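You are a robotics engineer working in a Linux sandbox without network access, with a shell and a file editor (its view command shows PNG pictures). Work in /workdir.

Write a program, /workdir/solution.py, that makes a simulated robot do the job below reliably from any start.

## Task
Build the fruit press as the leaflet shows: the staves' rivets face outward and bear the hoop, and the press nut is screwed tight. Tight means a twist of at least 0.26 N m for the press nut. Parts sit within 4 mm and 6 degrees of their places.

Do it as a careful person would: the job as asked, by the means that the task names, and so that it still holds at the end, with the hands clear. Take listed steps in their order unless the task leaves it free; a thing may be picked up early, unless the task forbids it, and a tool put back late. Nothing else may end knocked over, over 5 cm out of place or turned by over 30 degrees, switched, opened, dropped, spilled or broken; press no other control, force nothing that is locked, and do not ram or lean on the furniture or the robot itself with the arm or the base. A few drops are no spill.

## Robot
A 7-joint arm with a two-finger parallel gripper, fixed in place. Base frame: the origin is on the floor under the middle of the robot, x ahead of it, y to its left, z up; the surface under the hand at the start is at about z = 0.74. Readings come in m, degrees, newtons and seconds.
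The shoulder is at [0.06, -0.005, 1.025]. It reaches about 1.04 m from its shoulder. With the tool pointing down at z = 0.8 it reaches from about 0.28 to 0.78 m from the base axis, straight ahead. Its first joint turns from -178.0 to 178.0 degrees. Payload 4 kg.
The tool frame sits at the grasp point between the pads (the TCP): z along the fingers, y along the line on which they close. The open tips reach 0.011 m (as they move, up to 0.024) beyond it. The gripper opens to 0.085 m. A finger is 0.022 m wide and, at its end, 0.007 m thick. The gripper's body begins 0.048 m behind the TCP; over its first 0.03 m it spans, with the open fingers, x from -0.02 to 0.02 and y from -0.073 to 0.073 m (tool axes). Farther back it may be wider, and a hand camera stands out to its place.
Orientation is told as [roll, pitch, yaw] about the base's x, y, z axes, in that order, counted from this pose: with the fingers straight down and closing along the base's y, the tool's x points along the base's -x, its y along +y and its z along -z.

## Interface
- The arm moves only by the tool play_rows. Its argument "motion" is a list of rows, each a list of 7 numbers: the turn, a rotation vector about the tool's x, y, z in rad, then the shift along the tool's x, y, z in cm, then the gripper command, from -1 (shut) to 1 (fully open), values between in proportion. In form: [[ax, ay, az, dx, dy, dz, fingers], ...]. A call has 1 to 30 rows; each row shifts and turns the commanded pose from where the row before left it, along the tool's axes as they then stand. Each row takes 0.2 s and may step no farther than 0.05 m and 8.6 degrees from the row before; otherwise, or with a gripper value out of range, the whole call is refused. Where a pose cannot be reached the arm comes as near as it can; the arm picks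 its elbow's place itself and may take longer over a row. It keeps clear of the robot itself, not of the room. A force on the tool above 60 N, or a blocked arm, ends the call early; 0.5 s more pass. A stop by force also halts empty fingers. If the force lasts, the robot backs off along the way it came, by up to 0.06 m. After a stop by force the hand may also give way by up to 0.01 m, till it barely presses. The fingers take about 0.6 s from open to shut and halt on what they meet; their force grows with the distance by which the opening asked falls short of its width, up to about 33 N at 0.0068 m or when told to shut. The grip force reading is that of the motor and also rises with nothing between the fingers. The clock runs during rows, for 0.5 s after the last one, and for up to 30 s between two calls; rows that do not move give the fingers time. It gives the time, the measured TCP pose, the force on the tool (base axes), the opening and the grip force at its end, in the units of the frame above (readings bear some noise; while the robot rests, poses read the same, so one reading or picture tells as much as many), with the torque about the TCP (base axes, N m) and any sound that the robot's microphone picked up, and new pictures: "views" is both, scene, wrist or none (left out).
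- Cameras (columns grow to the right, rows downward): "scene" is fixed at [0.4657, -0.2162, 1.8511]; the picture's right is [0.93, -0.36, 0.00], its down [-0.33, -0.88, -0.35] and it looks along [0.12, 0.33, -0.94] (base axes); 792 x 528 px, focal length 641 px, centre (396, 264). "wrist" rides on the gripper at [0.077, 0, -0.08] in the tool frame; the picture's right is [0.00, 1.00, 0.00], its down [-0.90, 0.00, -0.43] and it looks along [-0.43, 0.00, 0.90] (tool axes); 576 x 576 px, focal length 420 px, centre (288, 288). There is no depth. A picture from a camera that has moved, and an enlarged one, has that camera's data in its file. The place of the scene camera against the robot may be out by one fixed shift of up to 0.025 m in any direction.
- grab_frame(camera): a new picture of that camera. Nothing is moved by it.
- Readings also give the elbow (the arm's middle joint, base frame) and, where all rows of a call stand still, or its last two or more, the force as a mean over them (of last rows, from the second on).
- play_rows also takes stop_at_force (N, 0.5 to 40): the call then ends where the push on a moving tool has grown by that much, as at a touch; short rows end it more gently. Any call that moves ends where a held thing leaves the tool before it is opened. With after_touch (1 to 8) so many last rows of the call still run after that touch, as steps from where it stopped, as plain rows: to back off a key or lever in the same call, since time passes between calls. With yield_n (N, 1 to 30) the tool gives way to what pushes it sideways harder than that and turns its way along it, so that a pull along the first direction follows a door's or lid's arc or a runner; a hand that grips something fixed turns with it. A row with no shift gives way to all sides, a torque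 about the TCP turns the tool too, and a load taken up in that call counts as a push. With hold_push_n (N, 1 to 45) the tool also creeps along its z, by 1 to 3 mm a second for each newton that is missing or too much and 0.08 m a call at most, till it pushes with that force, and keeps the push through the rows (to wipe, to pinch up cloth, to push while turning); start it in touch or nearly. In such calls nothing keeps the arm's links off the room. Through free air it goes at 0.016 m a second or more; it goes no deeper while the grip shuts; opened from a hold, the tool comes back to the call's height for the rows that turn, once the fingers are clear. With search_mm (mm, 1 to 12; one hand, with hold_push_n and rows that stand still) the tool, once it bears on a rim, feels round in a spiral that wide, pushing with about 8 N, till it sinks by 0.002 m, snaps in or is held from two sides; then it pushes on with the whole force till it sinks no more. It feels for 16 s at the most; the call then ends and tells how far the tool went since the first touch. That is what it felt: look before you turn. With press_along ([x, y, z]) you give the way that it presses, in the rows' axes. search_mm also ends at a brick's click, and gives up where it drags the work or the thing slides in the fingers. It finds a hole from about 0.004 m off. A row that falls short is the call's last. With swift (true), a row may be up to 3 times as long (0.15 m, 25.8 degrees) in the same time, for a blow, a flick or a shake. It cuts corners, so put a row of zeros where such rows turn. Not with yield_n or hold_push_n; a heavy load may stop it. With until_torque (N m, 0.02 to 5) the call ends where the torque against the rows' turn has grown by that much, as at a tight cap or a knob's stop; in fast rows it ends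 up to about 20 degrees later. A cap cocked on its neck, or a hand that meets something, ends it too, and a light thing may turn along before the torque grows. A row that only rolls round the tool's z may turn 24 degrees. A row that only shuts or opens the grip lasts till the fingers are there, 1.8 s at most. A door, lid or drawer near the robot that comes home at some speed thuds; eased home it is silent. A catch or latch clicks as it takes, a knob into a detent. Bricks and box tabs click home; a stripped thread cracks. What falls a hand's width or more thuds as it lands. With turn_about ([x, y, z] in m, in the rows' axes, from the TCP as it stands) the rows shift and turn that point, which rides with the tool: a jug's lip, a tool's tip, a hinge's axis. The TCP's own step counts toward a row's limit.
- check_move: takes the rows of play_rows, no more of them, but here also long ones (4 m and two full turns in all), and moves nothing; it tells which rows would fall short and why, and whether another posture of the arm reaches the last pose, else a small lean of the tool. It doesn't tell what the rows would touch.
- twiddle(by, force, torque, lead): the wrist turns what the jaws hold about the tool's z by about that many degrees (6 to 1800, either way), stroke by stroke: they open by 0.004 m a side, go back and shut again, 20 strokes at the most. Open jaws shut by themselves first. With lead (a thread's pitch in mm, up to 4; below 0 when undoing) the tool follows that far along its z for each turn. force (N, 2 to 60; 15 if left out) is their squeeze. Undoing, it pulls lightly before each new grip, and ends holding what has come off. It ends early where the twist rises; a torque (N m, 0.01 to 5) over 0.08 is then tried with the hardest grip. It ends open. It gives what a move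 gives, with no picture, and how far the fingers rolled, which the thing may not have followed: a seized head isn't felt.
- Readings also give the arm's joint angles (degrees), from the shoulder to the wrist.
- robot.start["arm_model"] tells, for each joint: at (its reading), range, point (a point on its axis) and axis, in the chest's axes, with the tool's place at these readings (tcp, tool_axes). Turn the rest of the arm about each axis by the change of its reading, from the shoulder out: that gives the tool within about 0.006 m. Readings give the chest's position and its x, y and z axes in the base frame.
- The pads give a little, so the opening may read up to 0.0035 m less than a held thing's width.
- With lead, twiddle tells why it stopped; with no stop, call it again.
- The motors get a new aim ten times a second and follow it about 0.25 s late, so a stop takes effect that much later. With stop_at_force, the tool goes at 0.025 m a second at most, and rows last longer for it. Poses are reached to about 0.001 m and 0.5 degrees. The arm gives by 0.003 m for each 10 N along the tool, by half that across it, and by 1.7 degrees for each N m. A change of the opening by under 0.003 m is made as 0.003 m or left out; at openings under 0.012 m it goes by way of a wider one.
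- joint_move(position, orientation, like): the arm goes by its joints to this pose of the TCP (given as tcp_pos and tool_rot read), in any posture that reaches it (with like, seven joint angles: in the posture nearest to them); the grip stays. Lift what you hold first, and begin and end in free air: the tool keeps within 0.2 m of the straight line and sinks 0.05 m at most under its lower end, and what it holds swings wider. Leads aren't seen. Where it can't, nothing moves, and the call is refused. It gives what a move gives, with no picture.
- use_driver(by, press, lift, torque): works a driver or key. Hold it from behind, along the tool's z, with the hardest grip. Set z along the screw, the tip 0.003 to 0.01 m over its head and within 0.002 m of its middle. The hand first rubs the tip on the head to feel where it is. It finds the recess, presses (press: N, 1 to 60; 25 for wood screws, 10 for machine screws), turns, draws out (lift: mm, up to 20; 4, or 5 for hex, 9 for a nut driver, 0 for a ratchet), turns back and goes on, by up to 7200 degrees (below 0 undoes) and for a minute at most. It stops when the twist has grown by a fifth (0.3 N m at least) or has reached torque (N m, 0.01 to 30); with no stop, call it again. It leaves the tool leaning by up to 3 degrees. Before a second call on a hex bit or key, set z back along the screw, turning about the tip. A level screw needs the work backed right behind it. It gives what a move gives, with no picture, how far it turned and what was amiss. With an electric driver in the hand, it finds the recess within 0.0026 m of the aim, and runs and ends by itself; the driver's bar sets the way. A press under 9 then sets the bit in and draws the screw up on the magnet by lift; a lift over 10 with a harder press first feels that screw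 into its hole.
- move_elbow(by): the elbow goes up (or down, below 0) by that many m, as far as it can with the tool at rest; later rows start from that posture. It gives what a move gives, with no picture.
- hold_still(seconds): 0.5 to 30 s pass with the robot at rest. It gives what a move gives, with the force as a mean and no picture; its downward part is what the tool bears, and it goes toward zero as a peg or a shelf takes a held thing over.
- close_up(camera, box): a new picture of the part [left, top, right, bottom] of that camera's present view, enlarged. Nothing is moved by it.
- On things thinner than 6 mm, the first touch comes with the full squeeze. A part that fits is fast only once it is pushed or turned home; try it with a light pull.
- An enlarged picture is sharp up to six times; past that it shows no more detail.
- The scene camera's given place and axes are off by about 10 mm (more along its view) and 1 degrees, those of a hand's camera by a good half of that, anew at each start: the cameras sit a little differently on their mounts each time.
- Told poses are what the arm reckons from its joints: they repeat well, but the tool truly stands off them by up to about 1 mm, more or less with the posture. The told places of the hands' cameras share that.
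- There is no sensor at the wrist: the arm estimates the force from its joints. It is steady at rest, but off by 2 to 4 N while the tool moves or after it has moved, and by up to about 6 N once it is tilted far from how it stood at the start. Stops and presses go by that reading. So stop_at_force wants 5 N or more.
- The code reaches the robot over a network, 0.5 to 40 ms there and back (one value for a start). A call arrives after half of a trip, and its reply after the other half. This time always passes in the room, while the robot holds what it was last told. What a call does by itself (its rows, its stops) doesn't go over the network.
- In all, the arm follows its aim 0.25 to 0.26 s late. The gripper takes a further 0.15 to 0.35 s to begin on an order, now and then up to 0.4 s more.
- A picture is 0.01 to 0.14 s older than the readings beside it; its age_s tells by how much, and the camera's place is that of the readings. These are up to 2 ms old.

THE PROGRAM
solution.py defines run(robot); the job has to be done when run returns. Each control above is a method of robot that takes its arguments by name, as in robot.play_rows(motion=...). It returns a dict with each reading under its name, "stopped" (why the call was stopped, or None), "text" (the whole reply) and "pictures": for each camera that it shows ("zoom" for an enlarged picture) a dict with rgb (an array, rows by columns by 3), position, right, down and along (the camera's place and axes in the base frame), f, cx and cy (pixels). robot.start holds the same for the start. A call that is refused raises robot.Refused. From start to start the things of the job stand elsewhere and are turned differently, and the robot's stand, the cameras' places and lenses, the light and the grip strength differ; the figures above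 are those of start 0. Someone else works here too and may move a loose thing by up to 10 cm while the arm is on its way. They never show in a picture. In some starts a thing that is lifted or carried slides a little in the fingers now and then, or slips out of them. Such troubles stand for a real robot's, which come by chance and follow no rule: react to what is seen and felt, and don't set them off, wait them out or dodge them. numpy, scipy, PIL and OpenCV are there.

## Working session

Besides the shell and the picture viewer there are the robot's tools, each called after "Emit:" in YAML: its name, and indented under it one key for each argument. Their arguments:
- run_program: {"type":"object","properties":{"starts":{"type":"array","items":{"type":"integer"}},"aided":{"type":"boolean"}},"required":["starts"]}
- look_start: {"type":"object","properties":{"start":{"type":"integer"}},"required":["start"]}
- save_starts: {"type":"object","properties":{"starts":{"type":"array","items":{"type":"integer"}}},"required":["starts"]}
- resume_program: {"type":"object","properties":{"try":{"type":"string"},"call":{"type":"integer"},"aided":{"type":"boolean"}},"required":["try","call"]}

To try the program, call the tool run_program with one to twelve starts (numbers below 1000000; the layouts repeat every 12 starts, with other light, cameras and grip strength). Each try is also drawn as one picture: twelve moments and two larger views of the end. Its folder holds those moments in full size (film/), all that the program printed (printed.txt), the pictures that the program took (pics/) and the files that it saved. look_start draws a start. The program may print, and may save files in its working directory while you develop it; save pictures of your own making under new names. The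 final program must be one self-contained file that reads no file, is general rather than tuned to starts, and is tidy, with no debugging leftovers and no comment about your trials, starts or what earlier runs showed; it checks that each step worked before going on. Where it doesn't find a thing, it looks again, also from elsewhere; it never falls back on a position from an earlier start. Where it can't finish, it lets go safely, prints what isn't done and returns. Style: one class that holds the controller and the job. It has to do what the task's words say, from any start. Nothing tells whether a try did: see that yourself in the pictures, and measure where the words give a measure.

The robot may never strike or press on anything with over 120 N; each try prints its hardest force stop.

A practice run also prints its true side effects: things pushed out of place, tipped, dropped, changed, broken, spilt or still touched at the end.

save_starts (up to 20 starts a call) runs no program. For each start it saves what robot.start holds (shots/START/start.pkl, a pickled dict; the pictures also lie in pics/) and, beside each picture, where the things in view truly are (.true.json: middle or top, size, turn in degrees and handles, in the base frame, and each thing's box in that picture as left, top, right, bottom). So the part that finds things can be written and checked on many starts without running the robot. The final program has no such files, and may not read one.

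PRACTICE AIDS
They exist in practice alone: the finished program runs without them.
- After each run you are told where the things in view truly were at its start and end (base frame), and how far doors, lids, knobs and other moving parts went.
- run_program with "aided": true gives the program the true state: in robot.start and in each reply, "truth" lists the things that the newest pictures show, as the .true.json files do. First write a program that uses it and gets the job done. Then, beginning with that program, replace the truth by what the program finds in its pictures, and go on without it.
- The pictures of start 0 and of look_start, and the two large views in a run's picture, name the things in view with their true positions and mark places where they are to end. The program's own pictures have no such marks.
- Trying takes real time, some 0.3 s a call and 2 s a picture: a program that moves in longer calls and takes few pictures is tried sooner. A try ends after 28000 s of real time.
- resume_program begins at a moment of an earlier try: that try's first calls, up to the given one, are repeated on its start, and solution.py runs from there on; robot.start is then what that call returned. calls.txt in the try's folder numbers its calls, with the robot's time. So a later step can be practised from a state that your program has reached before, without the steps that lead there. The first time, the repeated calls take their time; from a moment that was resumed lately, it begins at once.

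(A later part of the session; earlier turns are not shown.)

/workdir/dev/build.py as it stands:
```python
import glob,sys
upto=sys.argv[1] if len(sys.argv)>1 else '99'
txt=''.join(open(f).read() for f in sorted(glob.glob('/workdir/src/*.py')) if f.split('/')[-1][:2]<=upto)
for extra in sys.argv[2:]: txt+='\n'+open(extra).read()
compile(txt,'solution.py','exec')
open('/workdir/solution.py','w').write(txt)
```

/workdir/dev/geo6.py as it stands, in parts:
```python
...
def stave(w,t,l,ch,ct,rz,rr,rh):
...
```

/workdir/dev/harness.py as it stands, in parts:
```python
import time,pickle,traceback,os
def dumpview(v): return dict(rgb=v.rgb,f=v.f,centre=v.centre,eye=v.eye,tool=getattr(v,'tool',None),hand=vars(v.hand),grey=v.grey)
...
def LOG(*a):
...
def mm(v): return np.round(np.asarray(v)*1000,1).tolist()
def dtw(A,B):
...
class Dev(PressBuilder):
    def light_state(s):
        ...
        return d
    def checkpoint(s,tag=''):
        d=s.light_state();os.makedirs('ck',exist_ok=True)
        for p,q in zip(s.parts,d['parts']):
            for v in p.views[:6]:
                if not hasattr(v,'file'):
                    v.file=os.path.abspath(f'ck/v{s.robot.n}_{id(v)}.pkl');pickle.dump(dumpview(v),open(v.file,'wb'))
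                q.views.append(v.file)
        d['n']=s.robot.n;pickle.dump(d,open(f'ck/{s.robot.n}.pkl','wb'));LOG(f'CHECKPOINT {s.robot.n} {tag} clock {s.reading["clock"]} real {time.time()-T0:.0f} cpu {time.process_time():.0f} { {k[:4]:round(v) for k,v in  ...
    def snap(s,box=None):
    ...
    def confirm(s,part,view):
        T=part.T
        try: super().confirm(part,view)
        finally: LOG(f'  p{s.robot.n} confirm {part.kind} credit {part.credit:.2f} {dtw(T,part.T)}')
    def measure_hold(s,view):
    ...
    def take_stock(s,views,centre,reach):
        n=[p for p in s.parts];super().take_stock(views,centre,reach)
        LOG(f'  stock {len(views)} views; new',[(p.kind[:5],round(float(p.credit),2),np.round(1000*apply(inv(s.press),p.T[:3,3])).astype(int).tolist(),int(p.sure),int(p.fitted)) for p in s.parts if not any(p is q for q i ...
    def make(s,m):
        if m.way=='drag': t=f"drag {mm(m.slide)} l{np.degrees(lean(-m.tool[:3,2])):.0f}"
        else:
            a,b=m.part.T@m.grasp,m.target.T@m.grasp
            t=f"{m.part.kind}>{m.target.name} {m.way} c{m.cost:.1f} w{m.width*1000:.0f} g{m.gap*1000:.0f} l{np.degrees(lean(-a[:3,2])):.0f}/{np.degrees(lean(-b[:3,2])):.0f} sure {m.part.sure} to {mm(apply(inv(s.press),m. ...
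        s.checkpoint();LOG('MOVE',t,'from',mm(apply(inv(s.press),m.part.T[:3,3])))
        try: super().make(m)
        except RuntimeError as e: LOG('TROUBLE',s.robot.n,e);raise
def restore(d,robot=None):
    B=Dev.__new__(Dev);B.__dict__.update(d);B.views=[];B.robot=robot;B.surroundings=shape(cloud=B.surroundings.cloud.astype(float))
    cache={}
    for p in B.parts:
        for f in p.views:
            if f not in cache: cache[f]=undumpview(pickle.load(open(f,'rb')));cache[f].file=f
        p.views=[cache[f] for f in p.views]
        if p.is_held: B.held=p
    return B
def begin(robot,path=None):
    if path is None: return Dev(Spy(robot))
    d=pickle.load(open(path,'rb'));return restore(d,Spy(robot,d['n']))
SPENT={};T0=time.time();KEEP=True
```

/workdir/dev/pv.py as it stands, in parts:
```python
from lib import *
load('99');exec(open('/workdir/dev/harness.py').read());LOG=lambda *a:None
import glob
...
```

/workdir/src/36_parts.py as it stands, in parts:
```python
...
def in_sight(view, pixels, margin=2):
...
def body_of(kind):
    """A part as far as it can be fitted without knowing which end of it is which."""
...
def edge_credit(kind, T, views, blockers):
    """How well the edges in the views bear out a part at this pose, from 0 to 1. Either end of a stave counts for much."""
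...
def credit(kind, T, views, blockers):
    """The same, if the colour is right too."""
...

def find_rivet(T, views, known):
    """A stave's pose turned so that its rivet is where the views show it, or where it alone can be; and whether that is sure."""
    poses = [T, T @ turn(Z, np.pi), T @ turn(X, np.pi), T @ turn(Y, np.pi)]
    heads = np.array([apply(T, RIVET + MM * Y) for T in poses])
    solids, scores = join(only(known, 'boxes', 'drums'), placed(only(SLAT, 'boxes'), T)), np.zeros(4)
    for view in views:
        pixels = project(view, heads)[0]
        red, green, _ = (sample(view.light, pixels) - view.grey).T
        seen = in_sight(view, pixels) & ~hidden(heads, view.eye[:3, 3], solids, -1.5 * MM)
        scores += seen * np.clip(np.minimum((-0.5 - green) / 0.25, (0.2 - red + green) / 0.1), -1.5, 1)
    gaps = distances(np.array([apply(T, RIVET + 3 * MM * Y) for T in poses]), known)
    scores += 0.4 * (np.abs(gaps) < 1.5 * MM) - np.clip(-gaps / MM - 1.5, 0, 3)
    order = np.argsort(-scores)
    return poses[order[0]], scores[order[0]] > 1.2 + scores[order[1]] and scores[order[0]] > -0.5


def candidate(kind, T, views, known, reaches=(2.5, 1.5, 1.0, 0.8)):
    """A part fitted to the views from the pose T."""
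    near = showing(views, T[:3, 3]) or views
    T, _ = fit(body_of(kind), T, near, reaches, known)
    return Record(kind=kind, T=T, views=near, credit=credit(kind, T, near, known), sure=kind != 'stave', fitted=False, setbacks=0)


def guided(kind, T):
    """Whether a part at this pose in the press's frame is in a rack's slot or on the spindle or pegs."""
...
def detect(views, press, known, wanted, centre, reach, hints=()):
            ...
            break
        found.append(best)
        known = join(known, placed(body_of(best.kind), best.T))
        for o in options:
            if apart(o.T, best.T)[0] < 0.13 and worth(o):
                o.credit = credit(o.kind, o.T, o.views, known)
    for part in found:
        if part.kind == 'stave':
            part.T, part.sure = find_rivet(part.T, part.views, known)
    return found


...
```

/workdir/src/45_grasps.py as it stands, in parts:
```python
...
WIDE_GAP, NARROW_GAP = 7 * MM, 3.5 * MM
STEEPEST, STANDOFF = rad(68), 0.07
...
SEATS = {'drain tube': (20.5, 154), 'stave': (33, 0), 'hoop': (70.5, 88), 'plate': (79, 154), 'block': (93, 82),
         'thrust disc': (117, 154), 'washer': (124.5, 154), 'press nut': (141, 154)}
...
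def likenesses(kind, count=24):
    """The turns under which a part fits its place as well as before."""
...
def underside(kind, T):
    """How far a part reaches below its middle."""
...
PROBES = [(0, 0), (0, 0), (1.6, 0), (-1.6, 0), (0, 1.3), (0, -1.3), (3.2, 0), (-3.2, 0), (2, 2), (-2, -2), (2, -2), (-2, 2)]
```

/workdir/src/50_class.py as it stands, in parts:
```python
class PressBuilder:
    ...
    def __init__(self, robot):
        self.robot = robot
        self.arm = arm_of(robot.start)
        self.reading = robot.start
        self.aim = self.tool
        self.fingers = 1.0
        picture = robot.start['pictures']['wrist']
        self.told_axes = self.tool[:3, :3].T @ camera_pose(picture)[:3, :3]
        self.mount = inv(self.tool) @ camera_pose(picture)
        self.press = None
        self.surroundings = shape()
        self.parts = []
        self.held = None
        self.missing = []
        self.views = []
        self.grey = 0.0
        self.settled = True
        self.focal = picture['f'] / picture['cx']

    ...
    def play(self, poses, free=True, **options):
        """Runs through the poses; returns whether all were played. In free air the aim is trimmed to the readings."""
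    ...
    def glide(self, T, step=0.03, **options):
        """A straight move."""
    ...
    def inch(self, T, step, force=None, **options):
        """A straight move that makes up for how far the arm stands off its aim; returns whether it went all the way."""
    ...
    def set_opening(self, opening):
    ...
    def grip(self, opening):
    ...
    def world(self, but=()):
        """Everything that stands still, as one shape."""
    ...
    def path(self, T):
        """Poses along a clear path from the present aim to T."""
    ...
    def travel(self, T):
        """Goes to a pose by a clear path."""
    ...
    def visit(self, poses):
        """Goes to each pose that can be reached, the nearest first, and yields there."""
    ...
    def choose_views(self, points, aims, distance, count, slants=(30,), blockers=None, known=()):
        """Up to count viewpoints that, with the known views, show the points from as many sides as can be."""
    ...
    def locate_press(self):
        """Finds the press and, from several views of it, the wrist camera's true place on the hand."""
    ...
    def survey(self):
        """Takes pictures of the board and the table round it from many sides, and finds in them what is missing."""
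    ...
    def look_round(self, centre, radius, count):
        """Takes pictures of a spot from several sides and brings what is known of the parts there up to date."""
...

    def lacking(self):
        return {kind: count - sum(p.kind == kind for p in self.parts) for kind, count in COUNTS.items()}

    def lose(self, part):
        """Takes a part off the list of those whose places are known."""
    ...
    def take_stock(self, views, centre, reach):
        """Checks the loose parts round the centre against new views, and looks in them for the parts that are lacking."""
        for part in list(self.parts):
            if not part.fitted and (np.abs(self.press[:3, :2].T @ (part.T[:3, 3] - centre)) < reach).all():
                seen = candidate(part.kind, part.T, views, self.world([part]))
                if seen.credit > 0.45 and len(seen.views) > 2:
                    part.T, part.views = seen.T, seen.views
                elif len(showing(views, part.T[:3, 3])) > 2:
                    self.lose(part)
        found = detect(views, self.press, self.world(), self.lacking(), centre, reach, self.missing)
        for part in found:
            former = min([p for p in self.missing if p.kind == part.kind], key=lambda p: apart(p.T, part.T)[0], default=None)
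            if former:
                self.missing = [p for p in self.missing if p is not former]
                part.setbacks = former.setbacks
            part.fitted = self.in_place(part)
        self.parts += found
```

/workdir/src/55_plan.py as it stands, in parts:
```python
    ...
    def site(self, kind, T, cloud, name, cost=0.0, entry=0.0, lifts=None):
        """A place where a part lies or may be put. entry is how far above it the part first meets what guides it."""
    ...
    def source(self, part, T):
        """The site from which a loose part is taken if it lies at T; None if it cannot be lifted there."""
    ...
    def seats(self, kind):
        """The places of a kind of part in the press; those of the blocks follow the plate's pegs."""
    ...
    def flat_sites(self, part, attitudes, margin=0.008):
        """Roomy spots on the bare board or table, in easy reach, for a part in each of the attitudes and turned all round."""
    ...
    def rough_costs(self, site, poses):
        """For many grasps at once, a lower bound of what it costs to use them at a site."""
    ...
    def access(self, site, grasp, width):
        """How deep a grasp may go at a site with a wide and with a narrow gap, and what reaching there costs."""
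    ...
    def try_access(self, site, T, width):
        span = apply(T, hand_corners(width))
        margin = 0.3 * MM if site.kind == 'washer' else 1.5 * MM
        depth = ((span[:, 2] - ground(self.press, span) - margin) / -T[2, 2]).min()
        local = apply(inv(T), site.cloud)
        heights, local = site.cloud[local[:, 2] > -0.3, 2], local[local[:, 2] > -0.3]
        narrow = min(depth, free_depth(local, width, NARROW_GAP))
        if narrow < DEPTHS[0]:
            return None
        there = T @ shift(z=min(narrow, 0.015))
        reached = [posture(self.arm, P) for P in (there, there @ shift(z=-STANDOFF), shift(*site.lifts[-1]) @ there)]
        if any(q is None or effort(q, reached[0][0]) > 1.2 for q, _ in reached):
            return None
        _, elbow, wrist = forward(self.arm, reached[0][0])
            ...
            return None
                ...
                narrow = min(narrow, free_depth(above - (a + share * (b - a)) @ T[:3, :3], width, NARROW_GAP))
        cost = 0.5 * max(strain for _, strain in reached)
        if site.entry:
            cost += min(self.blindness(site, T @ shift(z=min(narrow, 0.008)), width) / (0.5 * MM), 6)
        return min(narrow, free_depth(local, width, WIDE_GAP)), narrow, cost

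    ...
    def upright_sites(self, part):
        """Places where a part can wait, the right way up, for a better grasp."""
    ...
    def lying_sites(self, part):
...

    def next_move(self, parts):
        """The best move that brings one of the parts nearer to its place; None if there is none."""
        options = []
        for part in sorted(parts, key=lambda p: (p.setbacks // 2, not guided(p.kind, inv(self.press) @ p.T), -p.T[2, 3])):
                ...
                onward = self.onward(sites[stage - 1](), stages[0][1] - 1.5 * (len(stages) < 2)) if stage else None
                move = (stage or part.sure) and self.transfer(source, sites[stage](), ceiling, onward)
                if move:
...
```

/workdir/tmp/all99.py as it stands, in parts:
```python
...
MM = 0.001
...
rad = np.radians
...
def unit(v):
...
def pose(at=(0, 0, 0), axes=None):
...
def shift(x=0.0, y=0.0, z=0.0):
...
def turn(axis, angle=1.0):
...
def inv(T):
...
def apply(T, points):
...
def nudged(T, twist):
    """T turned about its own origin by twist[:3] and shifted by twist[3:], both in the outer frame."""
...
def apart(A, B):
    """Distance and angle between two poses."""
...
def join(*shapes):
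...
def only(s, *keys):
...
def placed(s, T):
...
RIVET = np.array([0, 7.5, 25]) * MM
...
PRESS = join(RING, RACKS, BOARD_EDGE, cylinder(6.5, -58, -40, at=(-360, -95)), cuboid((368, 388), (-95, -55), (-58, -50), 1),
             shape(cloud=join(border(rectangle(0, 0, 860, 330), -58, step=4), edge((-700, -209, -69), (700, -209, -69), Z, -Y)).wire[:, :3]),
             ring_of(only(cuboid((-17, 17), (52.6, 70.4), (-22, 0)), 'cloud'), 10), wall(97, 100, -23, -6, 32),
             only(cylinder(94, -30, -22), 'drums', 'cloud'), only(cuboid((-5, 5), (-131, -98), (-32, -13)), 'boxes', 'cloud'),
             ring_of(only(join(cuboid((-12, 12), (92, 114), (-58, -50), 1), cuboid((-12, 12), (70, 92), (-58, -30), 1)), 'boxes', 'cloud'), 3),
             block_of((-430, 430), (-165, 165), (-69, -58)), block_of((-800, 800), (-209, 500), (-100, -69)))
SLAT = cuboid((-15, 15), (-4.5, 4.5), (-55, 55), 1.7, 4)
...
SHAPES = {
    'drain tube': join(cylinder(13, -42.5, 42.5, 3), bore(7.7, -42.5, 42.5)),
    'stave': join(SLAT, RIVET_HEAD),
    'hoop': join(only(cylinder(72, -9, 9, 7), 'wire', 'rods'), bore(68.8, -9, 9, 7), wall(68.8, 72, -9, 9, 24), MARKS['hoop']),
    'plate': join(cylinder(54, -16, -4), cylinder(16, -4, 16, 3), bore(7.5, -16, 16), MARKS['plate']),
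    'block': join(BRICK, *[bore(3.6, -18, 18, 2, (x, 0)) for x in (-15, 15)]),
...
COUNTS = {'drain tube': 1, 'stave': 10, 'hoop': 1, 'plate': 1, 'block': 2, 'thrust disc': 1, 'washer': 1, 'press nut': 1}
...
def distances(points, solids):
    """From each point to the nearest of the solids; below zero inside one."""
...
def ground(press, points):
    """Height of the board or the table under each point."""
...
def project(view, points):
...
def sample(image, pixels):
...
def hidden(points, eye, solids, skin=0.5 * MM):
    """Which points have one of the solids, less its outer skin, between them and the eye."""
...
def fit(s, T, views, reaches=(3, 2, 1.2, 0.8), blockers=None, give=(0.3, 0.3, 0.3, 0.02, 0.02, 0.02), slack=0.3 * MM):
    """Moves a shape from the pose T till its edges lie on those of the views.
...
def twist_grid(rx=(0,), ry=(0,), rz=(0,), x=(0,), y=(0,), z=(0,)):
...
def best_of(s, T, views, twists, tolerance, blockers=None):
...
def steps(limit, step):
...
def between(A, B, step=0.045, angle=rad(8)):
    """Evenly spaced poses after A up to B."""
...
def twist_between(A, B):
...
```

View /workdir/tmp/pv.png

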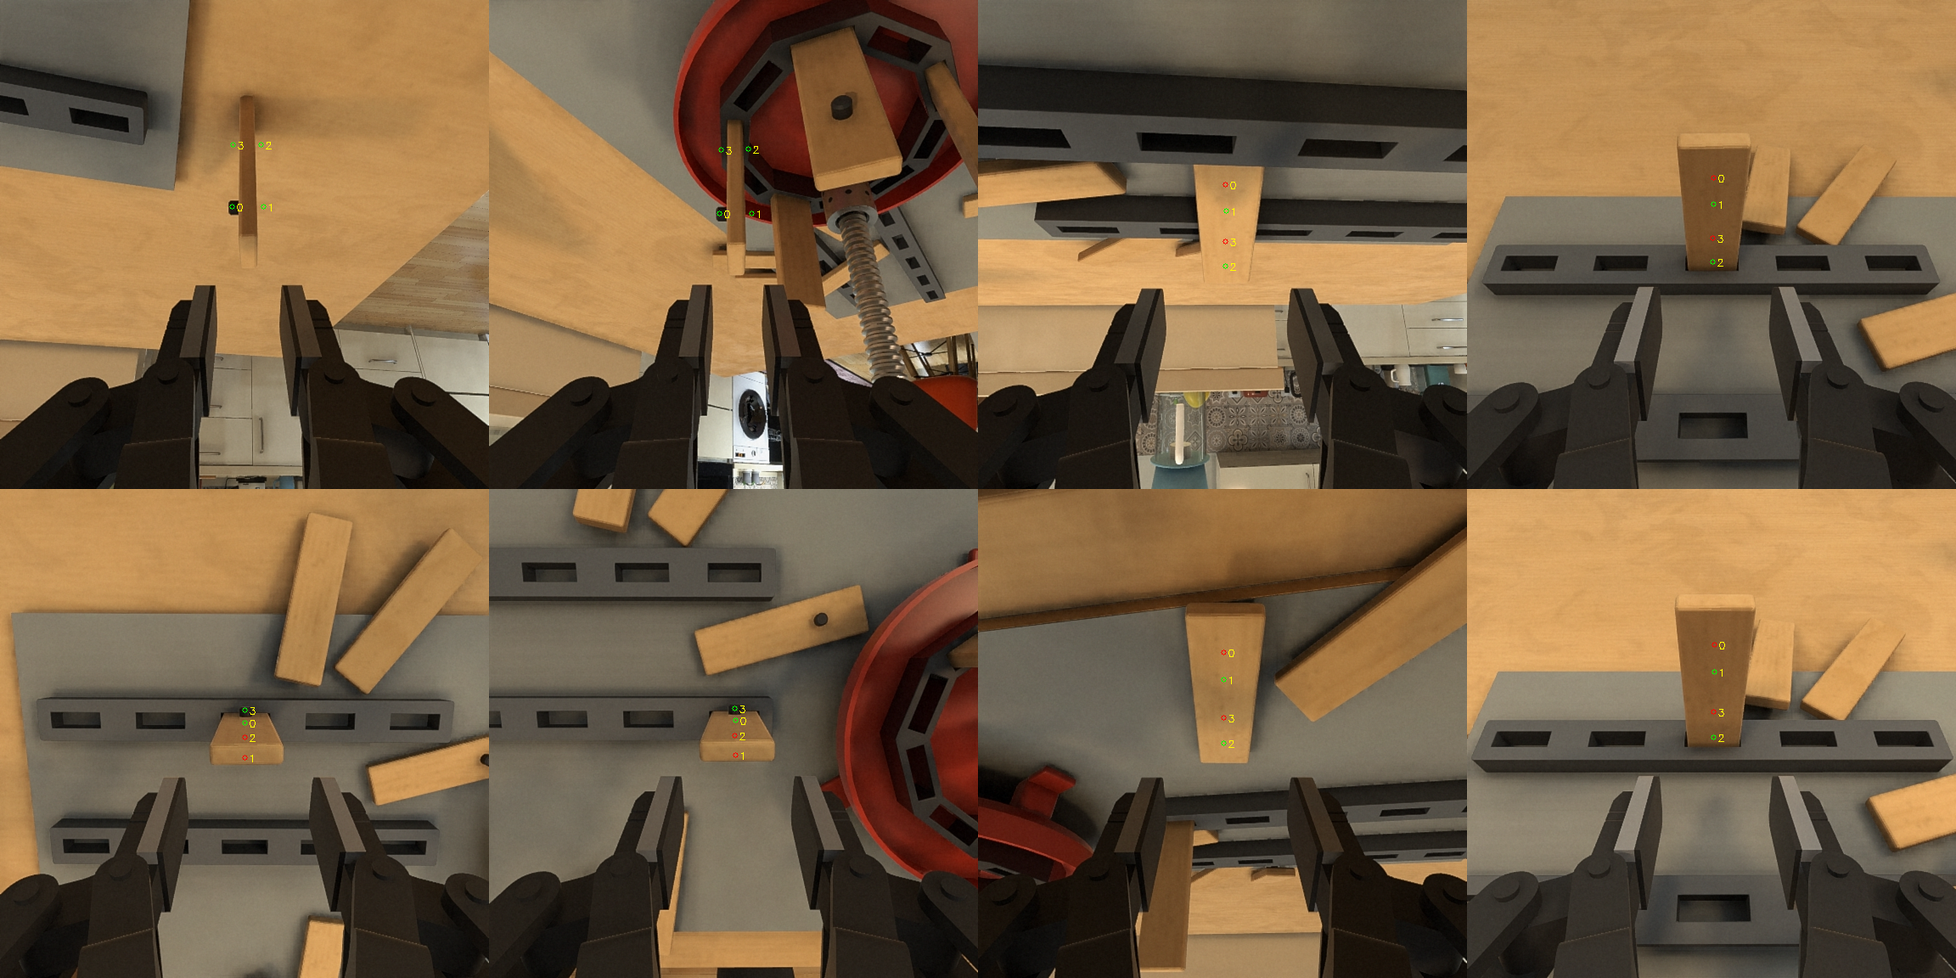

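```bash
cd /workdir; cp -r src tmp/src_bak1; python3 - <<'EOF'
import re
def sub(f,a,b,n=1):
    t=open(f).read();assert t.count(a)>=1,(f,a);t=t.replace(a,b) if n==0 else t.replace(a,b,n);open(f,'w').write(t)
f='src/36_parts.py'
t=open(f).read()
i,j=t.index('def find_rivet'),t.index('def candidate')
t=t[:i]+'''# The ways round that a stave may be, for all that its outline tells.
FLIPS = [np.eye(4), turn(Z, np.pi), turn(X, np.pi), turn(Y, np.pi)]


def rivet_places(T, beyond=MM):
    return np.array([apply(T @ flip, RIVET + beyond * Y) for flip in FLIPS])


def read_rivet(stave, views, known):
    """Adds up what speaks for each way round of a stave, and turns its pose the likeliest way."""
    heads, solids = rivet_places(stave.T), join(only(known, 'boxes', 'drums'), placed(only(SLAT, 'boxes'), stave.T))
    gaps = distances(rivet_places(stave.T, 3 * MM), known)
    signs = stave.signs + 0.4 * (np.abs(gaps) < 1.5 * MM) * (not stave.signs.any()) - np.clip(-gaps / MM - 1.5, 0, 3)
    for view in views:
        pixels, depth = project(view, heads)
        red, green, _ = (sample(view.light, pixels) - view.grey).T
        seen = in_sight(view, pixels) & ~hidden(heads, view.eye[:3, 3], solids, -1.5 * MM)
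        signs += seen * np.clip(0.3 / depth, 1, 1.5) * np.clip(np.minimum((-0.5 - green) / 0.25, (0.2 - red + green) / 0.1), -1.5, 1)
    best = np.argmax(signs)
    stave.T, stave.signs = stave.T @ FLIPS[best], signs[np.arange(4) ^ best]
    stave.sure = signs[best] > max(1.2 + stave.signs[1:].max(), -0.5)


'''+t[j:]
open(f,'w').write(t)
sub(f,"credit=credit(kind, T, near, known), sure=kind != 'stave', fitted=False, setbacks=0)","credit=credit(kind, T, near, known), signs=np.zeros(4), sure=kind != 'stave',\n                  fitted=False, setbacks=0, searches=0)")
sub(f,"            part.T, part.sure = find_rivet(part.T, part.views, known)","            read_rivet(part, part.views, known)")

f='src/50_class.py'
sub(f,"        self.missing = []\n","        self.missing = []\n        self.mishaps = []\n")
sub(f,"""    def lacking(self):""",'''    def inspect(self, stave):
        """Looks at a stave's faces till it is sure where the rivet is."""
        blockers = join(self.world([stave]), placed(SLAT, stave.T))
        heads = rivet_places(stave.T)[stave.signs > stave.signs[0] - 2]
        for _ in self.visit(self.choose_views(heads, [stave.T[:3, 3]], 0.25, 4, (30, 50), blockers)):
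            self.confirm(stave, self.snap())
            if stave.sure:
                return
        stave.setbacks += 1

    def lacking(self):''')
sub(f,"""        self.parts += found
""","""        self.parts += found
        for view in views:
            view.maps.clear()
""")
sub(f,"""                    part.T, part.views = seen.T, seen.views
""","""                    part.T, part.views = seen.T, seen.views[:6]
""")
sub(f,"""            part.fitted = self.in_place(part)
        self.parts""","""            part.fitted, part.views = self.in_place(part), part.views[:6]
        self.parts""")

f='src/55_plan.py'
sub(f,"""        cost = 0.5 * max(strain for _, strain in reached)
""","""        cost = 0.5 * max(strain for _, strain in reached)
        cost += 1.5 * sum(apart(T, P)[1] < rad(12) and (np.abs(apply(inv(T), P[:3, 3])) < (0.01, 0.01, 0.04)).all() for P in self.mishaps)
""")
sub(f,'''    def next_move(self, parts):
        """The best move that brings one of the parts nearer to its place; None if there is none."""
''','''    def next_move(self, parts, their_turn=True):
        """The best move that brings one of the parts nearer to its place, or into it if it is their turn; None if there is none."""
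''')
sub(f,"(stage or part.sure) and","(stage or (part.sure and their_turn)) and")
t=open(f).read()
t+='''
    def refuge(self):
        """The best site at which the held part can be left with the grasp as it is."""
        part, grasp = self.held, inv(self.held.in_hand)
        sites = self.upright_sites(part) + self.lying_sites(part)
        for sites in (sites, self.flat_sites(part, [pose(axes=part.T[:3, :3])], 0.02)):
            costs = [self.grasp_cost(site, grasp, part.width) for site in sites]
            if min(costs, default=np.inf) < np.inf:
                return sites[np.argmin(costs)]
        raise RuntimeError(f'there is nowhere to put the {part.kind} down')

    def grasp_cost(self, site, grasp, width):
        """What it costs to be at a site with a grasp that is no longer free to choose."""
        cost = self.rough_costs(site, grasp[None])[0]
        _, depth, more = self.access(site, grasp, width) if cost < np.inf else (-1, -1, 0)
        return cost + more if depth > -1.5 * MM else np.inf
'''
open(f,'w').write(t)
EOF
cat > src/60_act.py <<'EOF'

    # ------------------------------------------------------------ handling

    def in_place(self, part):
        """Whether a part sits in one of its places in the press; the nut's place is anywhere on the thread."""
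        if part.kind == 'press nut':
            local = inv(self.press) @ part.T
            return guided(part.kind, local) and local[2, 3] > (SEATS[part.kind][0] - 4) * MM
        return part.sure and any(apart(part.T, T)[0] < 3.2 * MM and min(apart(part.T, T @ R)[1] for R in likenesses(part.kind, 120)) < rad(5)
                                 for T in self.seats(part.kind))

    def confirm(self, part, view):
        """Fits a part to a close view; raises if it is not where it was known to be."""
        blockers = self.world([part])
        give = (0.05,) * 3 + (0.002,) * 3 if part.views else (0.004, 0.004, 0.02) + (0.0004, 0.0004, 0.0002)
        T, _ = fit(body_of(part.kind), part.T, [view] + part.views, (2, 1.2, 0.8), blockers, give)
        part.credit = edge_credit(part.kind, T, [view], blockers)
        if part.credit < 0.36:
            self.lose(part)
            raise RuntimeError(f'the {part.kind} is not where it was')
        part.T = T
        if part.kind == 'stave':
            read_rivet(part, [view], blockers)

    def measure_hold(self, view):
        """Finds how the held part sits between the fingers, where it may have slid or turned."""
        part, back, pivot = self.held, inv(view.tool), shift(z=0.012)
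        own = Record(**{**vars(view), 'eye': self.mount, 'hand': placed(view.hand, back)})
        blockers = placed(only(self.world(), 'boxes', 'drums'), back)
        s = placed(body_of(part.kind), inv(pivot) @ part.in_hand)
        slides = twist_grid(ry=rad(steps(20, 2)), x=steps(0.012, 0.0015), z=steps(0.015, 0.0015))
        options = []
        for start, bonus in ((pivot, 0.1), (best_of(s, pivot, [own], slides, 1.0 * MM, blockers)[0], 0)):
            T, _ = fit(s, start, [own], (2, 1.2, 0.8, 0.6), blockers, (0.002, 0.012, 0.002, 0.0008, 0.0001, 0.0008), 1e-6)
            T = T @ inv(pivot) @ part.in_hand
            options.append((edge_credit(part.kind, T, [own], blockers) + bonus, T))
        part.credit, part.in_hand = max(options, key=lambda option: option[0])

    def check_grip(self):
        """Raises if the held part has left the fingers."""
        part = self.held
        part.T = self.tool @ part.in_hand
        if self.reading['width'] < max(part.width - 5 * MM, 0.4 * part.width):
            self.lose(part)
            raise RuntimeError(f'the {part.kind} has slipped out of the fingers')

    def withdraw(self):
        """Draws the open hand back along its axis."""
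        self.inch(self.tool @ shift(z=-0.02), 0.007)
        self.glide(self.aim @ shift(z=0.02 - STANDOFF))

    def close_in(self, T):
        """Slides the open fingers gently up to a grasp; returns whether they got there."""
        self.inch(T @ shift(z=-0.03), 0.02)
        if self.inch(T @ shift(z=-0.008), 0.005, 8) or self.inch(T @ shift(z=-0.008), 0.002, 6):
            self.inch(T, 0.002, 6)
        return (inv(T) @ self.tool)[2, 3] > -3 * MM

    def pick(self, move):
        """Takes a part and lifts it clear; returns False if a close look shows that the move has to be planned anew."""
        part, planned = move.part, move.part.T @ move.grasp
        self.set_opening(move.width + 2 * move.gap)
        self.travel(planned @ shift(z=-STANDOFF))
        self.confirm(part, self.snap())
        T = part.T @ move.grasp
        if apart(T, planned)[0] > 2.5 * MM or apart(T, planned)[1] > rad(10) or (move.target.name == 'press' and not part.sure):
            return False
        self.mishaps.append(T)
        if not self.close_in(T):
            self.withdraw()
            self.lose(part)
            raise RuntimeError(f'the fingers met something on their way to the {part.kind}')
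        off = twist_between(np.eye(4), inv(T) @ self.tool)
        self.grip(0)
        part.width = move.width if move.way == 'firm' else 8 * MM
        if not max(part.width - 4.5 * MM, 1.5 * MM) < self.reading['width'] < move.width + 2.5 * MM:
            self.grip(move.width + 2 * move.gap)
            self.withdraw()
            self.lose(part)
            raise RuntimeError(f'the fingers did not close on the {part.kind} as they should')
        self.held, part.views, part.fitted, part.firm = part, [], False, move.way == 'firm'
        part.in_hand = inv(move.grasp @ nudged(np.eye(4), off * (0, 1, 0, 1, 0, 1)))
        start = self.tool
        for lift, step, force in zip(move.source.lifts, (0.004, 0.012), (20, None)):
            self.inch(shift(*lift) @ start, step, force)
            self.check_grip()
        self.mishaps.pop()
        return True

    def sight(self, site, view):
        """The site's pose as the view shows it, going by the socket, slot, pegs or spindle that is to take the part."""
        held = self.held
        guides = join(placed(PRESS, self.press), *[placed(SHAPES[p.kind], p.T) for p in self.parts if p.fitted])
        mouth = site.T[:3, 3] + Z * (site.entry - underside(held.kind, site.T))
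        guides.wire = guides.wire[np.linalg.norm(guides.wire[:, :3] - mouth, axis=1) < 0.11]
        blockers = join(placed(SHAPES[held.kind], view.tool @ held.in_hand), *[placed(SHAPES[p.kind], p.T) for p in self.parts if not p.fitted and p is not held])
        T, _ = fit(placed(guides, shift(*-mouth)), shift(*mouth), [view], (1.5, 1.0, 0.7), blockers, (1e-5,) * 3 + (0.0004, 0.0004, 0.0001), 1e-6)
        return shift(*T[:3, 3] - mouth) @ site.T

    def bring(self, T, height, step, force=None):
        """Moves the held part to this height above the pose T; returns the height at which it then is."""
        self.inch(shift(z=height) @ T @ inv(self.held.in_hand), step, force)
        self.check_grip()
        return self.held.T[2, 3] - T[2, 3]

    def insert(self, site):
        """Lowers the held part into its socket or slot or onto its spindle or pegs, feeling round if it does not go in."""
        toward = unit((self.tool @ self.mount)[:3, 2] * (1, 1, 0) + 1e-6 * X)
        self.bring(site.T, site.entry + 0.022, 0.015)
        for along, across in PROBES:
            self.bring(site.T, site.entry + 0.007, 0.005, 8)
            view = self.snap()
            self.measure_hold(view)
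            T = shift(*(along * toward + across * np.cross(Z, toward)) * MM) @ self.sight(site, view)
            inside = max(site.entry - 0.009, 0.002)
            legs = ((site.entry + 0.0045, 0.002), (site.entry + 0.002, 0.002), (inside, 0.001))
            if all(self.bring(T, height, step, 6) < height + 2.5 * MM for height, step in legs):
                break
        else:
            return False
        T = shift(*(self.held.T[:3, 3] - T[:3, 3]) * (0.5, 0.5, 0)) @ T
        for force in (10, 14, 18):
            if self.held.T[2, 3] - T[2, 3] > 0.007:
                self.bring(T, 0.004, 0.005, force)
        return self.bring(T, -0.003, 0.001, 7) < 3 * MM

    def lay(self, site):
        """Lowers the held part onto the bare board or table; returns whether it got there."""
        self.bring(site.T, 0.03, 0.012)
        self.bring(site.T, 0.006, 0.005, 8)
        return self.bring(site.T, -0.007, 0.0015, 5) < (2 * MM if self.held.firm else 0.02)

    def release(self):
        part, self.held = self.held, None
        self.grip(self.reading['width'] + 2 * NARROW_GAP + 2 * MM)
        self.withdraw()
        return part

    def put(self, site):
        """Carries the held part to a site and leaves it there; raises, still holding it, if it does not go in."""
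        part, hover = self.held, shift(*site.lifts[-1]) @ site.T
        self.travel(hover @ inv(part.in_hand))
        self.check_grip()
        if part.firm:
            self.measure_hold(self.snap())
        if self.grasp_cost(site, inv(part.in_hand), part.width if part.firm else self.reading['width']) == np.inf:
            raise RuntimeError(f'the {part.kind} has slid too far in the fingers')
        if not (self.insert(site) if site.entry else self.lay(site)):
            self.mishaps.append(site.T @ inv(part.in_hand))
            self.bring(hover, 0, 0.008)
            raise RuntimeError(f'the {part.kind} does not go in')
        part.T = shift(z=-{'flat': 3, 'press': 5 * (part.kind == 'washer')}.get(site.name, 0) * MM) @ site.T
        self.release()
        if part.firm:
            self.confirm(part, self.snap())
            part.fitted = self.in_place(part)
        else:
            self.lose(part)

    def drag(self, move):
        """Slides a part along the ground under the shut fingertips."""
        self.set_opening(0)
        self.travel(move.tool @ shift(z=-STANDOFF))
        self.confirm(move.part, self.snap())
        self.inch(move.tool @ shift(z=-0.008), 0.02)
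        self.inch(move.tool @ shift(z=0.006), 0.001, 6)
        self.play(between(self.aim, shift(*move.slide) @ self.aim, 0.003), free=False, stop_at_force=20)
        self.withdraw()
        self.mishaps.append(move.tool)
        move.part.T = shift(*move.slide) @ move.part.T
        self.lose(move.part)

    def make(self, move):
        try:
            if move.way == 'drag':
                self.drag(move)
            elif self.pick(move):
                self.put(move.target)
        except RuntimeError:
            move.part.setbacks += 1
            raise
EOF
cat > src/70_job.py <<'EOF'

    # ------------------------------------------------------------ the job

    def due(self):
        """The kind of part whose turn it is; None once all are fitted."""
        return next((kind for kind, count in COUNTS.items() if sum(p.fitted and p.kind == kind for p in self.parts) < count), None)

    def search(self, part):
        """Looks for a part round the place where it was last, ever farther out."""
        part.searches += 1
        if part.searches > 2:
            return self.survey()
        place = part.T[:3, 3]
        self.look_round(np.r_[place[:2], min(place[2], ground(self.press, place) + 0.04)], 0.03 + 0.08 * part.searches, 3 + 3 * part.searches)

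    def make_room(self, parts):
        """A move that takes another loose part out of the way of these, or of the press."""
        spots = np.array([p.T[:3, 3] for p in parts] + [self.press[:3, 3]])
        others = [(np.linalg.norm(spots - p.T[:3, 3], axis=1).min(), i) for i, p in enumerate(self.parts) if not p.fitted and not any(p is q for q in parts)]
        return next(filter(None, (self.next_move([self.parts[i]], False) for far, i in sorted(others) if far < 0.16)), None)

    def advance(self):
        """Does the next thing that brings the job on; returns False if there is nothing that could."""
        kind = self.due()
        loose = [p for p in self.parts if p.kind == kind and not p.fitted]
        sought = [p for p in self.missing if p.searches < (3 if loose or p.kind != kind else 5)]
        doubtful = [p for p in loose if not p.sure and p.setbacks < 2 and abs(p.T[2, 2]) > 0.98]
        if self.held:
            self.put(self.refuge())
        elif sought:
            self.search(sought[0])
        elif doubtful:
            self.inspect(doubtful[0])
        elif loose and (move := self.next_move(loose) or self.make_room(loose)):
            self.make(move)
        elif self.fresh_looks:
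            self.fresh_looks -= 1
            self.survey()
        else:
            return False
        return True

    def assemble(self, until=None):
        """Fits the parts in the leaflet's order, going on after whatever goes wrong."""
        for _ in range(MOST_STEPS):
            try:
                if self.due() == until or not self.advance():
                    return
            except (RuntimeError, self.robot.Refused) as trouble:
                print('Setback:', trouble)
EOF
python3 - <<'EOF'
def sub(f,a,b):
    t=open(f).read();assert a in t,(f,a);open(f,'w').write(t.replace(a,b,1))
sub('/workdir/src/50_class.py',"        self.mishaps = []\n","        self.mishaps = []\n        self.fresh_looks = 4\n")
open('/workdir/src/45_grasps.py','a').write("MOST_STEPS = 110\n")
f='/workdir/dev/harness.py'
sub(f,"        try: super().make(m)\n        except RuntimeError as e: LOG('TROUBLE',s.robot.n,e);raise\n","""        super().make(m)
    def advance(s):
        try: return super().advance()
        except Exception as e:
            LOG('TROUBLE',s.robot.n,repr(e))
            if not isinstance(e,(RuntimeError,s.robot.Refused)): LOG(traceback.format_exc())
            raise
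    def search(s,p): s.checkpoint();LOG('SEARCH',p.kind,p.searches,mm(apply(inv(s.press),p.T[:3,3])));super().search(p)
    def inspect(s,p): s.checkpoint();LOG('INSPECT',p.signs.round(1),mm(apply(inv(s.press),p.T[:3,3])));super().inspect(p)
    def refuge(s): s.checkpoint();r=super().refuge();LOG('REFUGE',r.name,mm(apply(inv(s.press),r.T[:3,3])));return r
    def next_move(s,parts,*a):
        t=time.process_time();m=super().next_move(parts,*a)
        if not m: s.checkpoint();LOG('NOMOVE',[p.kind for p in parts],round(time.process_time()-t))
        return m
""")
sub(f,"finally: LOG(f'  p{s.robot.n} confirm {part.kind} credit {part.credit:.2f} {dtw(T,part.T)}')","finally: LOG(f'  p{s.robot.n} confirm {part.kind} credit {part.credit:.2f} {dtw(T,part.T)}',part.signs.round(1) if part.kind=='stave' else '')")
sub(f,"cpu {time.process_time():.0f}","cpu {time.process_time():.0f} rss {resource.getrusage(0).ru_maxrss//1024}")
sub(f,"import time,","import resource,time,")
sub(f,"""        n=[p for p in s.parts];super().take_stock(views,centre,reach)
""","""        n=[p for p in s.parts];os.makedirs('ck',exist_ok=True)
        for v in views:
            v.file=os.path.abspath(f'ck/v{s.robot.n}_{id(v)}.pkl');pickle.dump(dumpview(v),open(v.file,'wb'))
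        pickle.dump(([v.file for v in views],centre,reach,s.light_state()),open(f'ck/s{s.robot.n}.pkl','wb'))
        super().take_stock(views,centre,reach)
""")
sub(f,"LOG(f'  stock {len(views)} views;","LOG(f'  stock s{s.robot.n} {len(views)} views;")
EOF
cat > dev/t2.py <<'EOF'
def run(robot):
    B=begin(robot);B.locate_press();B.survey();B.checkpoint('surveyed')
    B.assemble('press nut')
    B.checkpoint('end');print('due',B.due())
EOF
cat > dev/t3.py <<'EOF'
def run(robot):
    B=begin(robot);B.locate_press();B.survey();B.checkpoint('surveyed')
    B.due=lambda: next((k for k,c in COUNTS.items() if k not in('stave','hoop') and sum(p.fitted and p.kind==k for p in B.parts)<c),None)
    Dev.due=lambda s,f=B.__dict__.pop('due'):f()
    B.assemble('press nut')
    B.checkpoint('end');print('due',B.due())
EOF
python3 dev/build.py 99 dev/harness.py dev/t3.py; df -h /workdir | tail -1; du -sh runs
```

```text
/dev/vda        252G  2.5G   79G   4% /
803M	runs
```

Emit:
run_program:
  starts: [0,1,2,3,4,7]
  aided: true

```text
start 0: the program ran to its end; ended at 350 s after 235 calls; force stops 0; side effects: none; picture: runs/014_start0/film.png
truly, at the start (base frame, m): press stave middle [0.38, 0.145, 0.755], turned 70.0 degrees; press stave middle [0.533, 0.336, 0.769], turned 134.0 degrees; press stave middle [0.453, 0.525, 0.752], turned 63.0 degrees; press stave middle [0.257, 0.338, 0.763], turned 43.0 degrees; press stave middle [0.636, 0.329, 0.757], turned -140.0 degrees; press stave middle [0.472, 0.445, 0.772], turned 147.0 degrees; press stave middle [0.26, 0.408, 0.756], turned 89.0 degrees; press stave middle [0.287, 0.238, 0.752], turned -101.0 degrees; press stave middle [0.465, 0.468, 0.757], turned 51.0 degrees; pressing block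 middle [0.352, 0.363, 0.769], turned -37.0 degrees; pressing block middle [0.4, 0.216, 0.769], turned -45.0 degrees; drain tube middle [0.612, 0.409, 0.782], turned 68.0 degrees; press hoop middle [0.815, 0.044, 0.76], turned -45.0 degrees; pressing plate middle [0.659, -0.058, 0.767], turned -59.0 degrees; thrust disc middle [0.868, -0.286, 0.746], turned -64.0 degrees; brass washer middle [0.808, -0.165, 0.76], turned -45.0 degrees
truly, at the end (base frame, m): press stave middle [0.38, 0.145, 0.755], turned 70.0 degrees; press stave middle [0.533, 0.336, 0.769], turned 134.0 degrees; press stave middle [0.453, 0.525, 0.752], turned 63.0 degrees; press stave middle [0.256, 0.338, 0.763], turned 43.0 degrees; press stave middle [0.636, 0.329, 0.757], turned -140.0 degrees; press stave middle [0.472, 0.445, 0.771], turned 147.0 degrees; press stave middle [0.307, 0.501, 0.795], turned -160.0 degrees; press stave middle [0.26, 0.408, 0.756], turned 89.0 degrees; press stave middle [0.287, 0.238, 0.752], turned -101.0 degrees; press stave middle [0.465, 0.469, 0.757], turned 51.0 degrees; pressing block middle [0.571, 0.132, 0.902], turned -45.0 degrees; pressing block middle [0.616, 0.178, 0.902], turned -44.0 degrees; press hoop middle [0.815, 0.044, 0.76], turned -45.0 degrees; pressing plate middle [0.594, 0.155, 0.888], turned -45.0 degrees; thrust disc middle [0.595, 0.155, 0.926], turned -49.0 degrees; brass washer middle [0.594, 0.155, 0.933], turned 27.0 degrees
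due press nut

start 1: the program ran to its end; ended at 352 s after 232 calls; force stops 0; side effects: none; picture: runs/014_start1/film.png
truly, at the start (base frame, m): press stave middle [0.423, 0.339, 0.757], turned -120.0 degrees; press stave middle [0.541, 0.492, 0.757], turned 42.0 degrees; press stave middle [0.491, 0.392, 0.757], turned -143.0 degrees; press stave middle [0.337, 0.311, 0.757], turned 169.0 degrees; press stave middle [0.66, 0.408, 0.748], turned 46.0 degrees; press stave middle [0.324, 0.585, 0.795], turned 13.0 degrees; press stave middle [0.465, 0.58, 0.757], turned -153.0 degrees; press stave middle [0.397, 0.633, 0.752], turned 131.0 degrees; press stave middle [0.481, 0.46, 0.774], turned -86.0 degrees; press stave middle [0.401, 0.251, 0.757], turned 142.0 degrees; pressing block middle [0.203, 0.482, 0.764], turned 165.0 degrees; pressing block middle [0.285, 0.322, 0.769], turned -130.0 degrees; drain tube middle [0.245, 0.389, 0.793], turned -60.0 degrees; press hoop middle [0.837, 0.139, 0.76], turned 117.0 degrees; pressing plate middle [0.684, -0.047, 0.767], turned -9.0 degrees; thrust disc middle [0.759, -0.148, 0.757], turned 151.0 degrees
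truly, at the end (base frame, m): press stave middle [0.423, 0.339, 0.757], turned -120.0 degrees; press stave middle [0.541, 0.492, 0.757], turned 42.0 degrees; press stave middle [0.491, 0.392, 0.757], turned -143.0 degrees; press stave middle [0.337, 0.311, 0.757], turned 169.0 degrees; press stave middle [0.66, 0.408, 0.748], turned 46.0 degrees; press stave middle [0.465, 0.58, 0.757], turned -153.0 degrees; press stave middle [0.397, 0.633, 0.752], turned 131.0 degrees; press stave middle [0.481, 0.46, 0.774], turned -86.0 degrees; press stave middle [0.401, 0.251, 0.757], turned 142.0 degrees; pressing block middle [0.617, 0.247, 0.902], turned 133.0 degrees; pressing block middle [0.57, 0.204, 0.902], turned 133.0 degrees; drain tube middle [0.594, 0.227, 0.829], turned 97.0 degrees; press hoop middle [0.837, 0.139, 0.76], turned 117.0 degrees; pressing plate middle [0.594, 0.225, 0.888], turned 133.0 degrees; thrust disc middle [0.594, 0.226, 0.926], turned -179.0 degrees; brass washer middle [0.593, 0.226, 0.933], turned -14.0 degrees
due press nut

start 2: the program ran to its end; ended at 486 s after 328 calls; force stops 0; side effects: none; picture: runs/014_start2/film.png
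truly, at the start (base frame, m): press stave middle [0.429, 0.363, 0.755], turned 92.0 degrees; press stave middle [0.462, 0.482, 0.795], turned -25.0 degrees; press stave middle [0.48, 0.427, 0.757], turned 89.0 degrees; press stave middle [0.774, 0.19, 0.761], turned -134.0 degrees; press stave middle [0.392, 0.452, 0.755], turned 178.0 degrees; press stave middle [0.756, 0.154, 0.754], turned -45.0 degrees; press stave middle [0.74, 0.397, 0.752], turned 147.0 degrees; press stave middle [0.458, 0.323, 0.757], turned -97.0 degrees; press stave middle [0.549, 0.186, 0.757], turned -172.0 degrees; press stave middle [0.801, 0.321, 0.746], turned 88.0 degrees; pressing block middle [0.471, 0.259, 0.769], turned -167.0 degrees; pressing block middle [0.378, 0.053, 0.751], turned -135.0 degrees; drain tube middle [0.633, 0.435, 0.793], turned 64.0 degrees; press hoop middle [0.651, -0.228, 0.76], turned -77.0 degrees; pressing plate middle [0.455, -0.205, 0.767], turned -146.0 degrees; thrust disc middle [0.479, -0.472, 0.746], turned -100.0 degrees
truly, at the end (base frame, m): press stave middle [0.429, 0.363, 0.755], turned 92.0 degrees; press stave middle [0.462, 0.482, 0.795], turned -25.0 degrees; press stave middle [0.48, 0.427, 0.757], turned 89.0 degrees; press stave middle [0.774, 0.19, 0.76], turned -133.0 degrees; press stave middle [0.392, 0.452, 0.755], turned 178.0 degrees; press stave middle [0.756, 0.154, 0.754], turned -45.0 degrees; press stave middle [0.74, 0.397, 0.752], turned 147.0 degrees; press stave middle [0.458, 0.323, 0.757], turned -97.0 degrees; press stave middle [0.549, 0.186, 0.757], turned -172.0 degrees; press stave middle [0.801, 0.321, 0.746], turned 88.0 degrees; pressing block middle [0.548, 0.041, 0.902], turned -90.0 degrees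; pressing block middle [0.612, 0.04, 0.902], turned -90.0 degrees; press hoop middle [0.651, -0.228, 0.76], turned -77.0 degrees; pressing plate middle [0.58, 0.04, 0.888], turned -90.0 degrees; thrust disc middle [0.58, 0.041, 0.926], turned -109.0 degrees; brass washer middle [0.58, 0.04, 0.933], turned -101.0 degrees
Setback: the fingers met something on their way to the thrust disc
Setback: the thrust disc has slipped out of the fingers
due press nut

start 3: the program ran to its end; ended at 346 s after 239 calls; force stops 0; side effects: none; picture: runs/014_start3/film.png
truly, at the start (base frame, m): press stave middle [0.323, 0.366, 0.757], turned -156.0 degrees; press stave middle [0.198, 0.66, 0.795], turned -126.0 degrees; press stave middle [0.319, 0.448, 0.757], turned -121.0 degrees; press stave middle [0.51, 0.521, 0.757], turned -126.0 degrees; press stave middle [0.123, 0.52, 0.754], turned -4.0 degrees; press stave middle [0.199, 0.426, 0.757], turned -151.0 degrees; press stave middle [0.44, 0.44, 0.757], turned -136.0 degrees; press stave middle [0.565, 0.526, 0.795], turned 128.0 degrees; press stave middle [0.256, 0.688, 0.795], turned -140.0 degrees; press stave middle [0.273, 0.609, 0.756], turned 67.0 degrees; pressing block middle [0.407, 0.68, 0.758], turned -26.0 degrees; pressing block middle [0.279, 0.322, 0.769], turned 127.0 degrees; drain tube middle [0.422, 0.583, 0.793], turned 166.0 degrees; press hoop middle [0.745, 0.186, 0.76], turned -45.0 degrees; pressing plate middle [0.601, 0.106, 0.767], turned -45.0 degrees; thrust disc middle [0.858, 0.049, 0.757], turned 174.0 degrees
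truly, at the end (base frame, m): press stave middle [0.323, 0.366, 0.757], turned -156.0 degrees; press stave middle [0.198, 0.66, 0.795], turned -126.0 degrees; press stave middle [0.319, 0.448, 0.757], turned -121.0 degrees; press stave middle [0.51, 0.521, 0.757], turned -126.0 degrees; press stave middle [0.123, 0.52, 0.754], turned -4.0 degrees; press stave middle [0.199, 0.426, 0.757], turned -151.0 degrees; press stave middle [0.44, 0.44, 0.757], turned -136.0 degrees; press stave middle [0.565, 0.526, 0.795], turned 128.0 degrees; press stave middle [0.256, 0.688, 0.795], turned -140.0 degrees; press stave middle [0.273, 0.609, 0.756], turned 67.0 degrees; pressing block middle [0.5, 0.273, 0.902], turned -44.0 degrees; pressing block middle [0.545, 0.319, 0.902], turned 136.0 degrees; press hoop middle [0.745, 0.186, 0.76], turned -45.0 degrees; pressing plate middle [0.523, 0.296, 0.888], turned -44.0 degrees; thrust disc middle [0.523, 0.296, 0.926], turned 103.0 degrees; brass washer middle [0.524, 0.297, 0.933], turned -93.0 degrees
due press nut

start 4: the program ran to its end; ended at 486 s after 311 calls; force stops 0; side effects: none; picture: runs/014_start4/film.png
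truly, at the start (base frame, m): press stave middle [0.616, 0.302, 0.757], turned 1.0 degrees; press stave middle [0.581, 0.12, 0.773], turned 106.0 degrees; press stave middle [0.509, 0.099, 0.762], turned 173.0 degrees; press stave middle [0.509, 0.226, 0.757], turned -112.0 degrees; press stave middle [0.71, 0.391, 0.795], turned 10.0 degrees; press stave middle [0.417, 0.331, 0.752], turned -46.0 degrees; press stave middle [0.428, 0.128, 0.752], turned -101.0 degrees; press stave middle [0.658, 0.345, 0.784], turned -98.0 degrees; press stave middle [0.395, 0.183, 0.795], turned -130.0 degrees; press stave middle [0.438, 0.238, 0.757], turned 167.0 degrees; pressing block middle [0.72, 0.343, 0.769], turned -2.0 degrees; pressing block middle [0.393, -0.106, 0.758], turned -85.0 degrees; drain tube middle [0.604, 0.403, 0.782], turned 159.0 degrees; press hoop middle [0.707, -0.276, 0.76], turned -89.0 degrees; pressing plate middle [0.5, -0.25, 0.767], turned -90.0 degrees; thrust disc middle [0.508, -0.571, 0.746], turned 146.0 degrees
truly, at the end (base frame, m): press stave middle [0.616, 0.302, 0.757], turned 1.0 degrees; press stave middle [0.581, 0.12, 0.773], turned 106.0 degrees; press stave middle [0.508, 0.099, 0.762], turned 173.0 degrees; press stave middle [0.509, 0.226, 0.757], turned -112.0 degrees; press stave middle [0.703, 0.455, 0.747], turned 5.0 degrees; press stave middle [0.417, 0.331, 0.752], turned -46.0 degrees; press stave middle [0.658, 0.377, 0.755], turned -91.0 degrees; press stave middle [0.395, 0.183, 0.795], turned -130.0 degrees; press stave middle [0.438, 0.238, 0.757], turned 167.0 degrees; pressing block middle [0.548, -0.06, 0.902], turned -90.0 degrees; pressing block middle [0.611, -0.06, 0.902], turned -90.0 degrees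; press hoop middle [0.707, -0.276, 0.76], turned -89.0 degrees; pressing plate middle [0.579, -0.06, 0.888], turned -90.0 degrees; thrust disc middle [0.58, -0.06, 0.926], turned 143.0 degrees; brass washer middle [0.58, -0.06, 0.933], turned -32.0 degrees; press nut middle [0.61, -0.463, 0.766], turned -53.0 degrees
due press nut

start 7: the program ran to its end; ended at 349 s after 232 calls; force stops 0; side effects: none; picture: runs/014_start7/film.png
truly, at the start (base frame, m): press stave middle [0.475, 0.503, 0.758], turned -120.0 degrees; press stave middle [0.288, 0.438, 0.757], turned -53.0 degrees; press stave middle [0.196, 0.679, 0.795], turned 38.0 degrees; press stave middle [0.257, 0.766, 0.795], turned 59.0 degrees; press stave middle [0.325, 0.63, 0.806], turned -23.0 degrees; press stave middle [0.13, 0.509, 0.795], turned 115.0 degrees; press stave middle [0.41, 0.591, 0.768], turned 140.0 degrees; press stave middle [0.483, 0.652, 0.754], turned -57.0 degrees; press stave middle [0.21, 0.468, 0.756], turned 82.0 degrees; press stave middle [0.52, 0.603, 0.752], turned 97.0 degrees; pressing block middle [0.156, 0.57, 0.769], turned -144.0 degrees; pressing block middle [0.44, 0.198, 0.766], turned 41.0 degrees; drain tube middle [0.265, 0.555, 0.793], turned 120.0 degrees; press hoop middle [0.745, 0.257, 0.76], turned -45.0 degrees; pressing plate middle [0.559, 0.144, 0.767], turned 135.0 degrees; thrust disc middle [0.638, 0.017, 0.757], turned -67.0 degrees
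truly, at the end (base frame, m): press stave middle [0.475, 0.503, 0.758], turned -120.0 degrees; press stave middle [0.288, 0.438, 0.757], turned -53.0 degrees; press stave middle [0.196, 0.679, 0.795], turned 38.0 degrees; press stave middle [0.257, 0.766, 0.795], turned 59.0 degrees; press stave middle [0.325, 0.63, 0.806], turned -23.0 degrees; press stave middle [0.13, 0.509, 0.795], turned 115.0 degrees; press stave middle [0.41, 0.591, 0.768], turned 140.0 degrees; press stave middle [0.483, 0.652, 0.754], turned -57.0 degrees; press stave middle [0.209, 0.468, 0.756], turned 82.0 degrees; press stave middle [0.52, 0.603, 0.752], turned 97.0 degrees; pressing block middle [0.5, 0.344, 0.902], turned -46.0 degrees; pressing block middle [0.545, 0.389, 0.902], turned 134.0 degrees; press hoop middle [0.745, 0.257, 0.76], turned -45.0 degrees; pressing plate middle [0.523, 0.367, 0.888], turned 134.0 degrees; thrust disc middle [0.523, 0.367, 0.926], turned 95.0 degrees; brass washer middle [0.523, 0.367, 0.933], turned -149.0 degrees
due press nut
```

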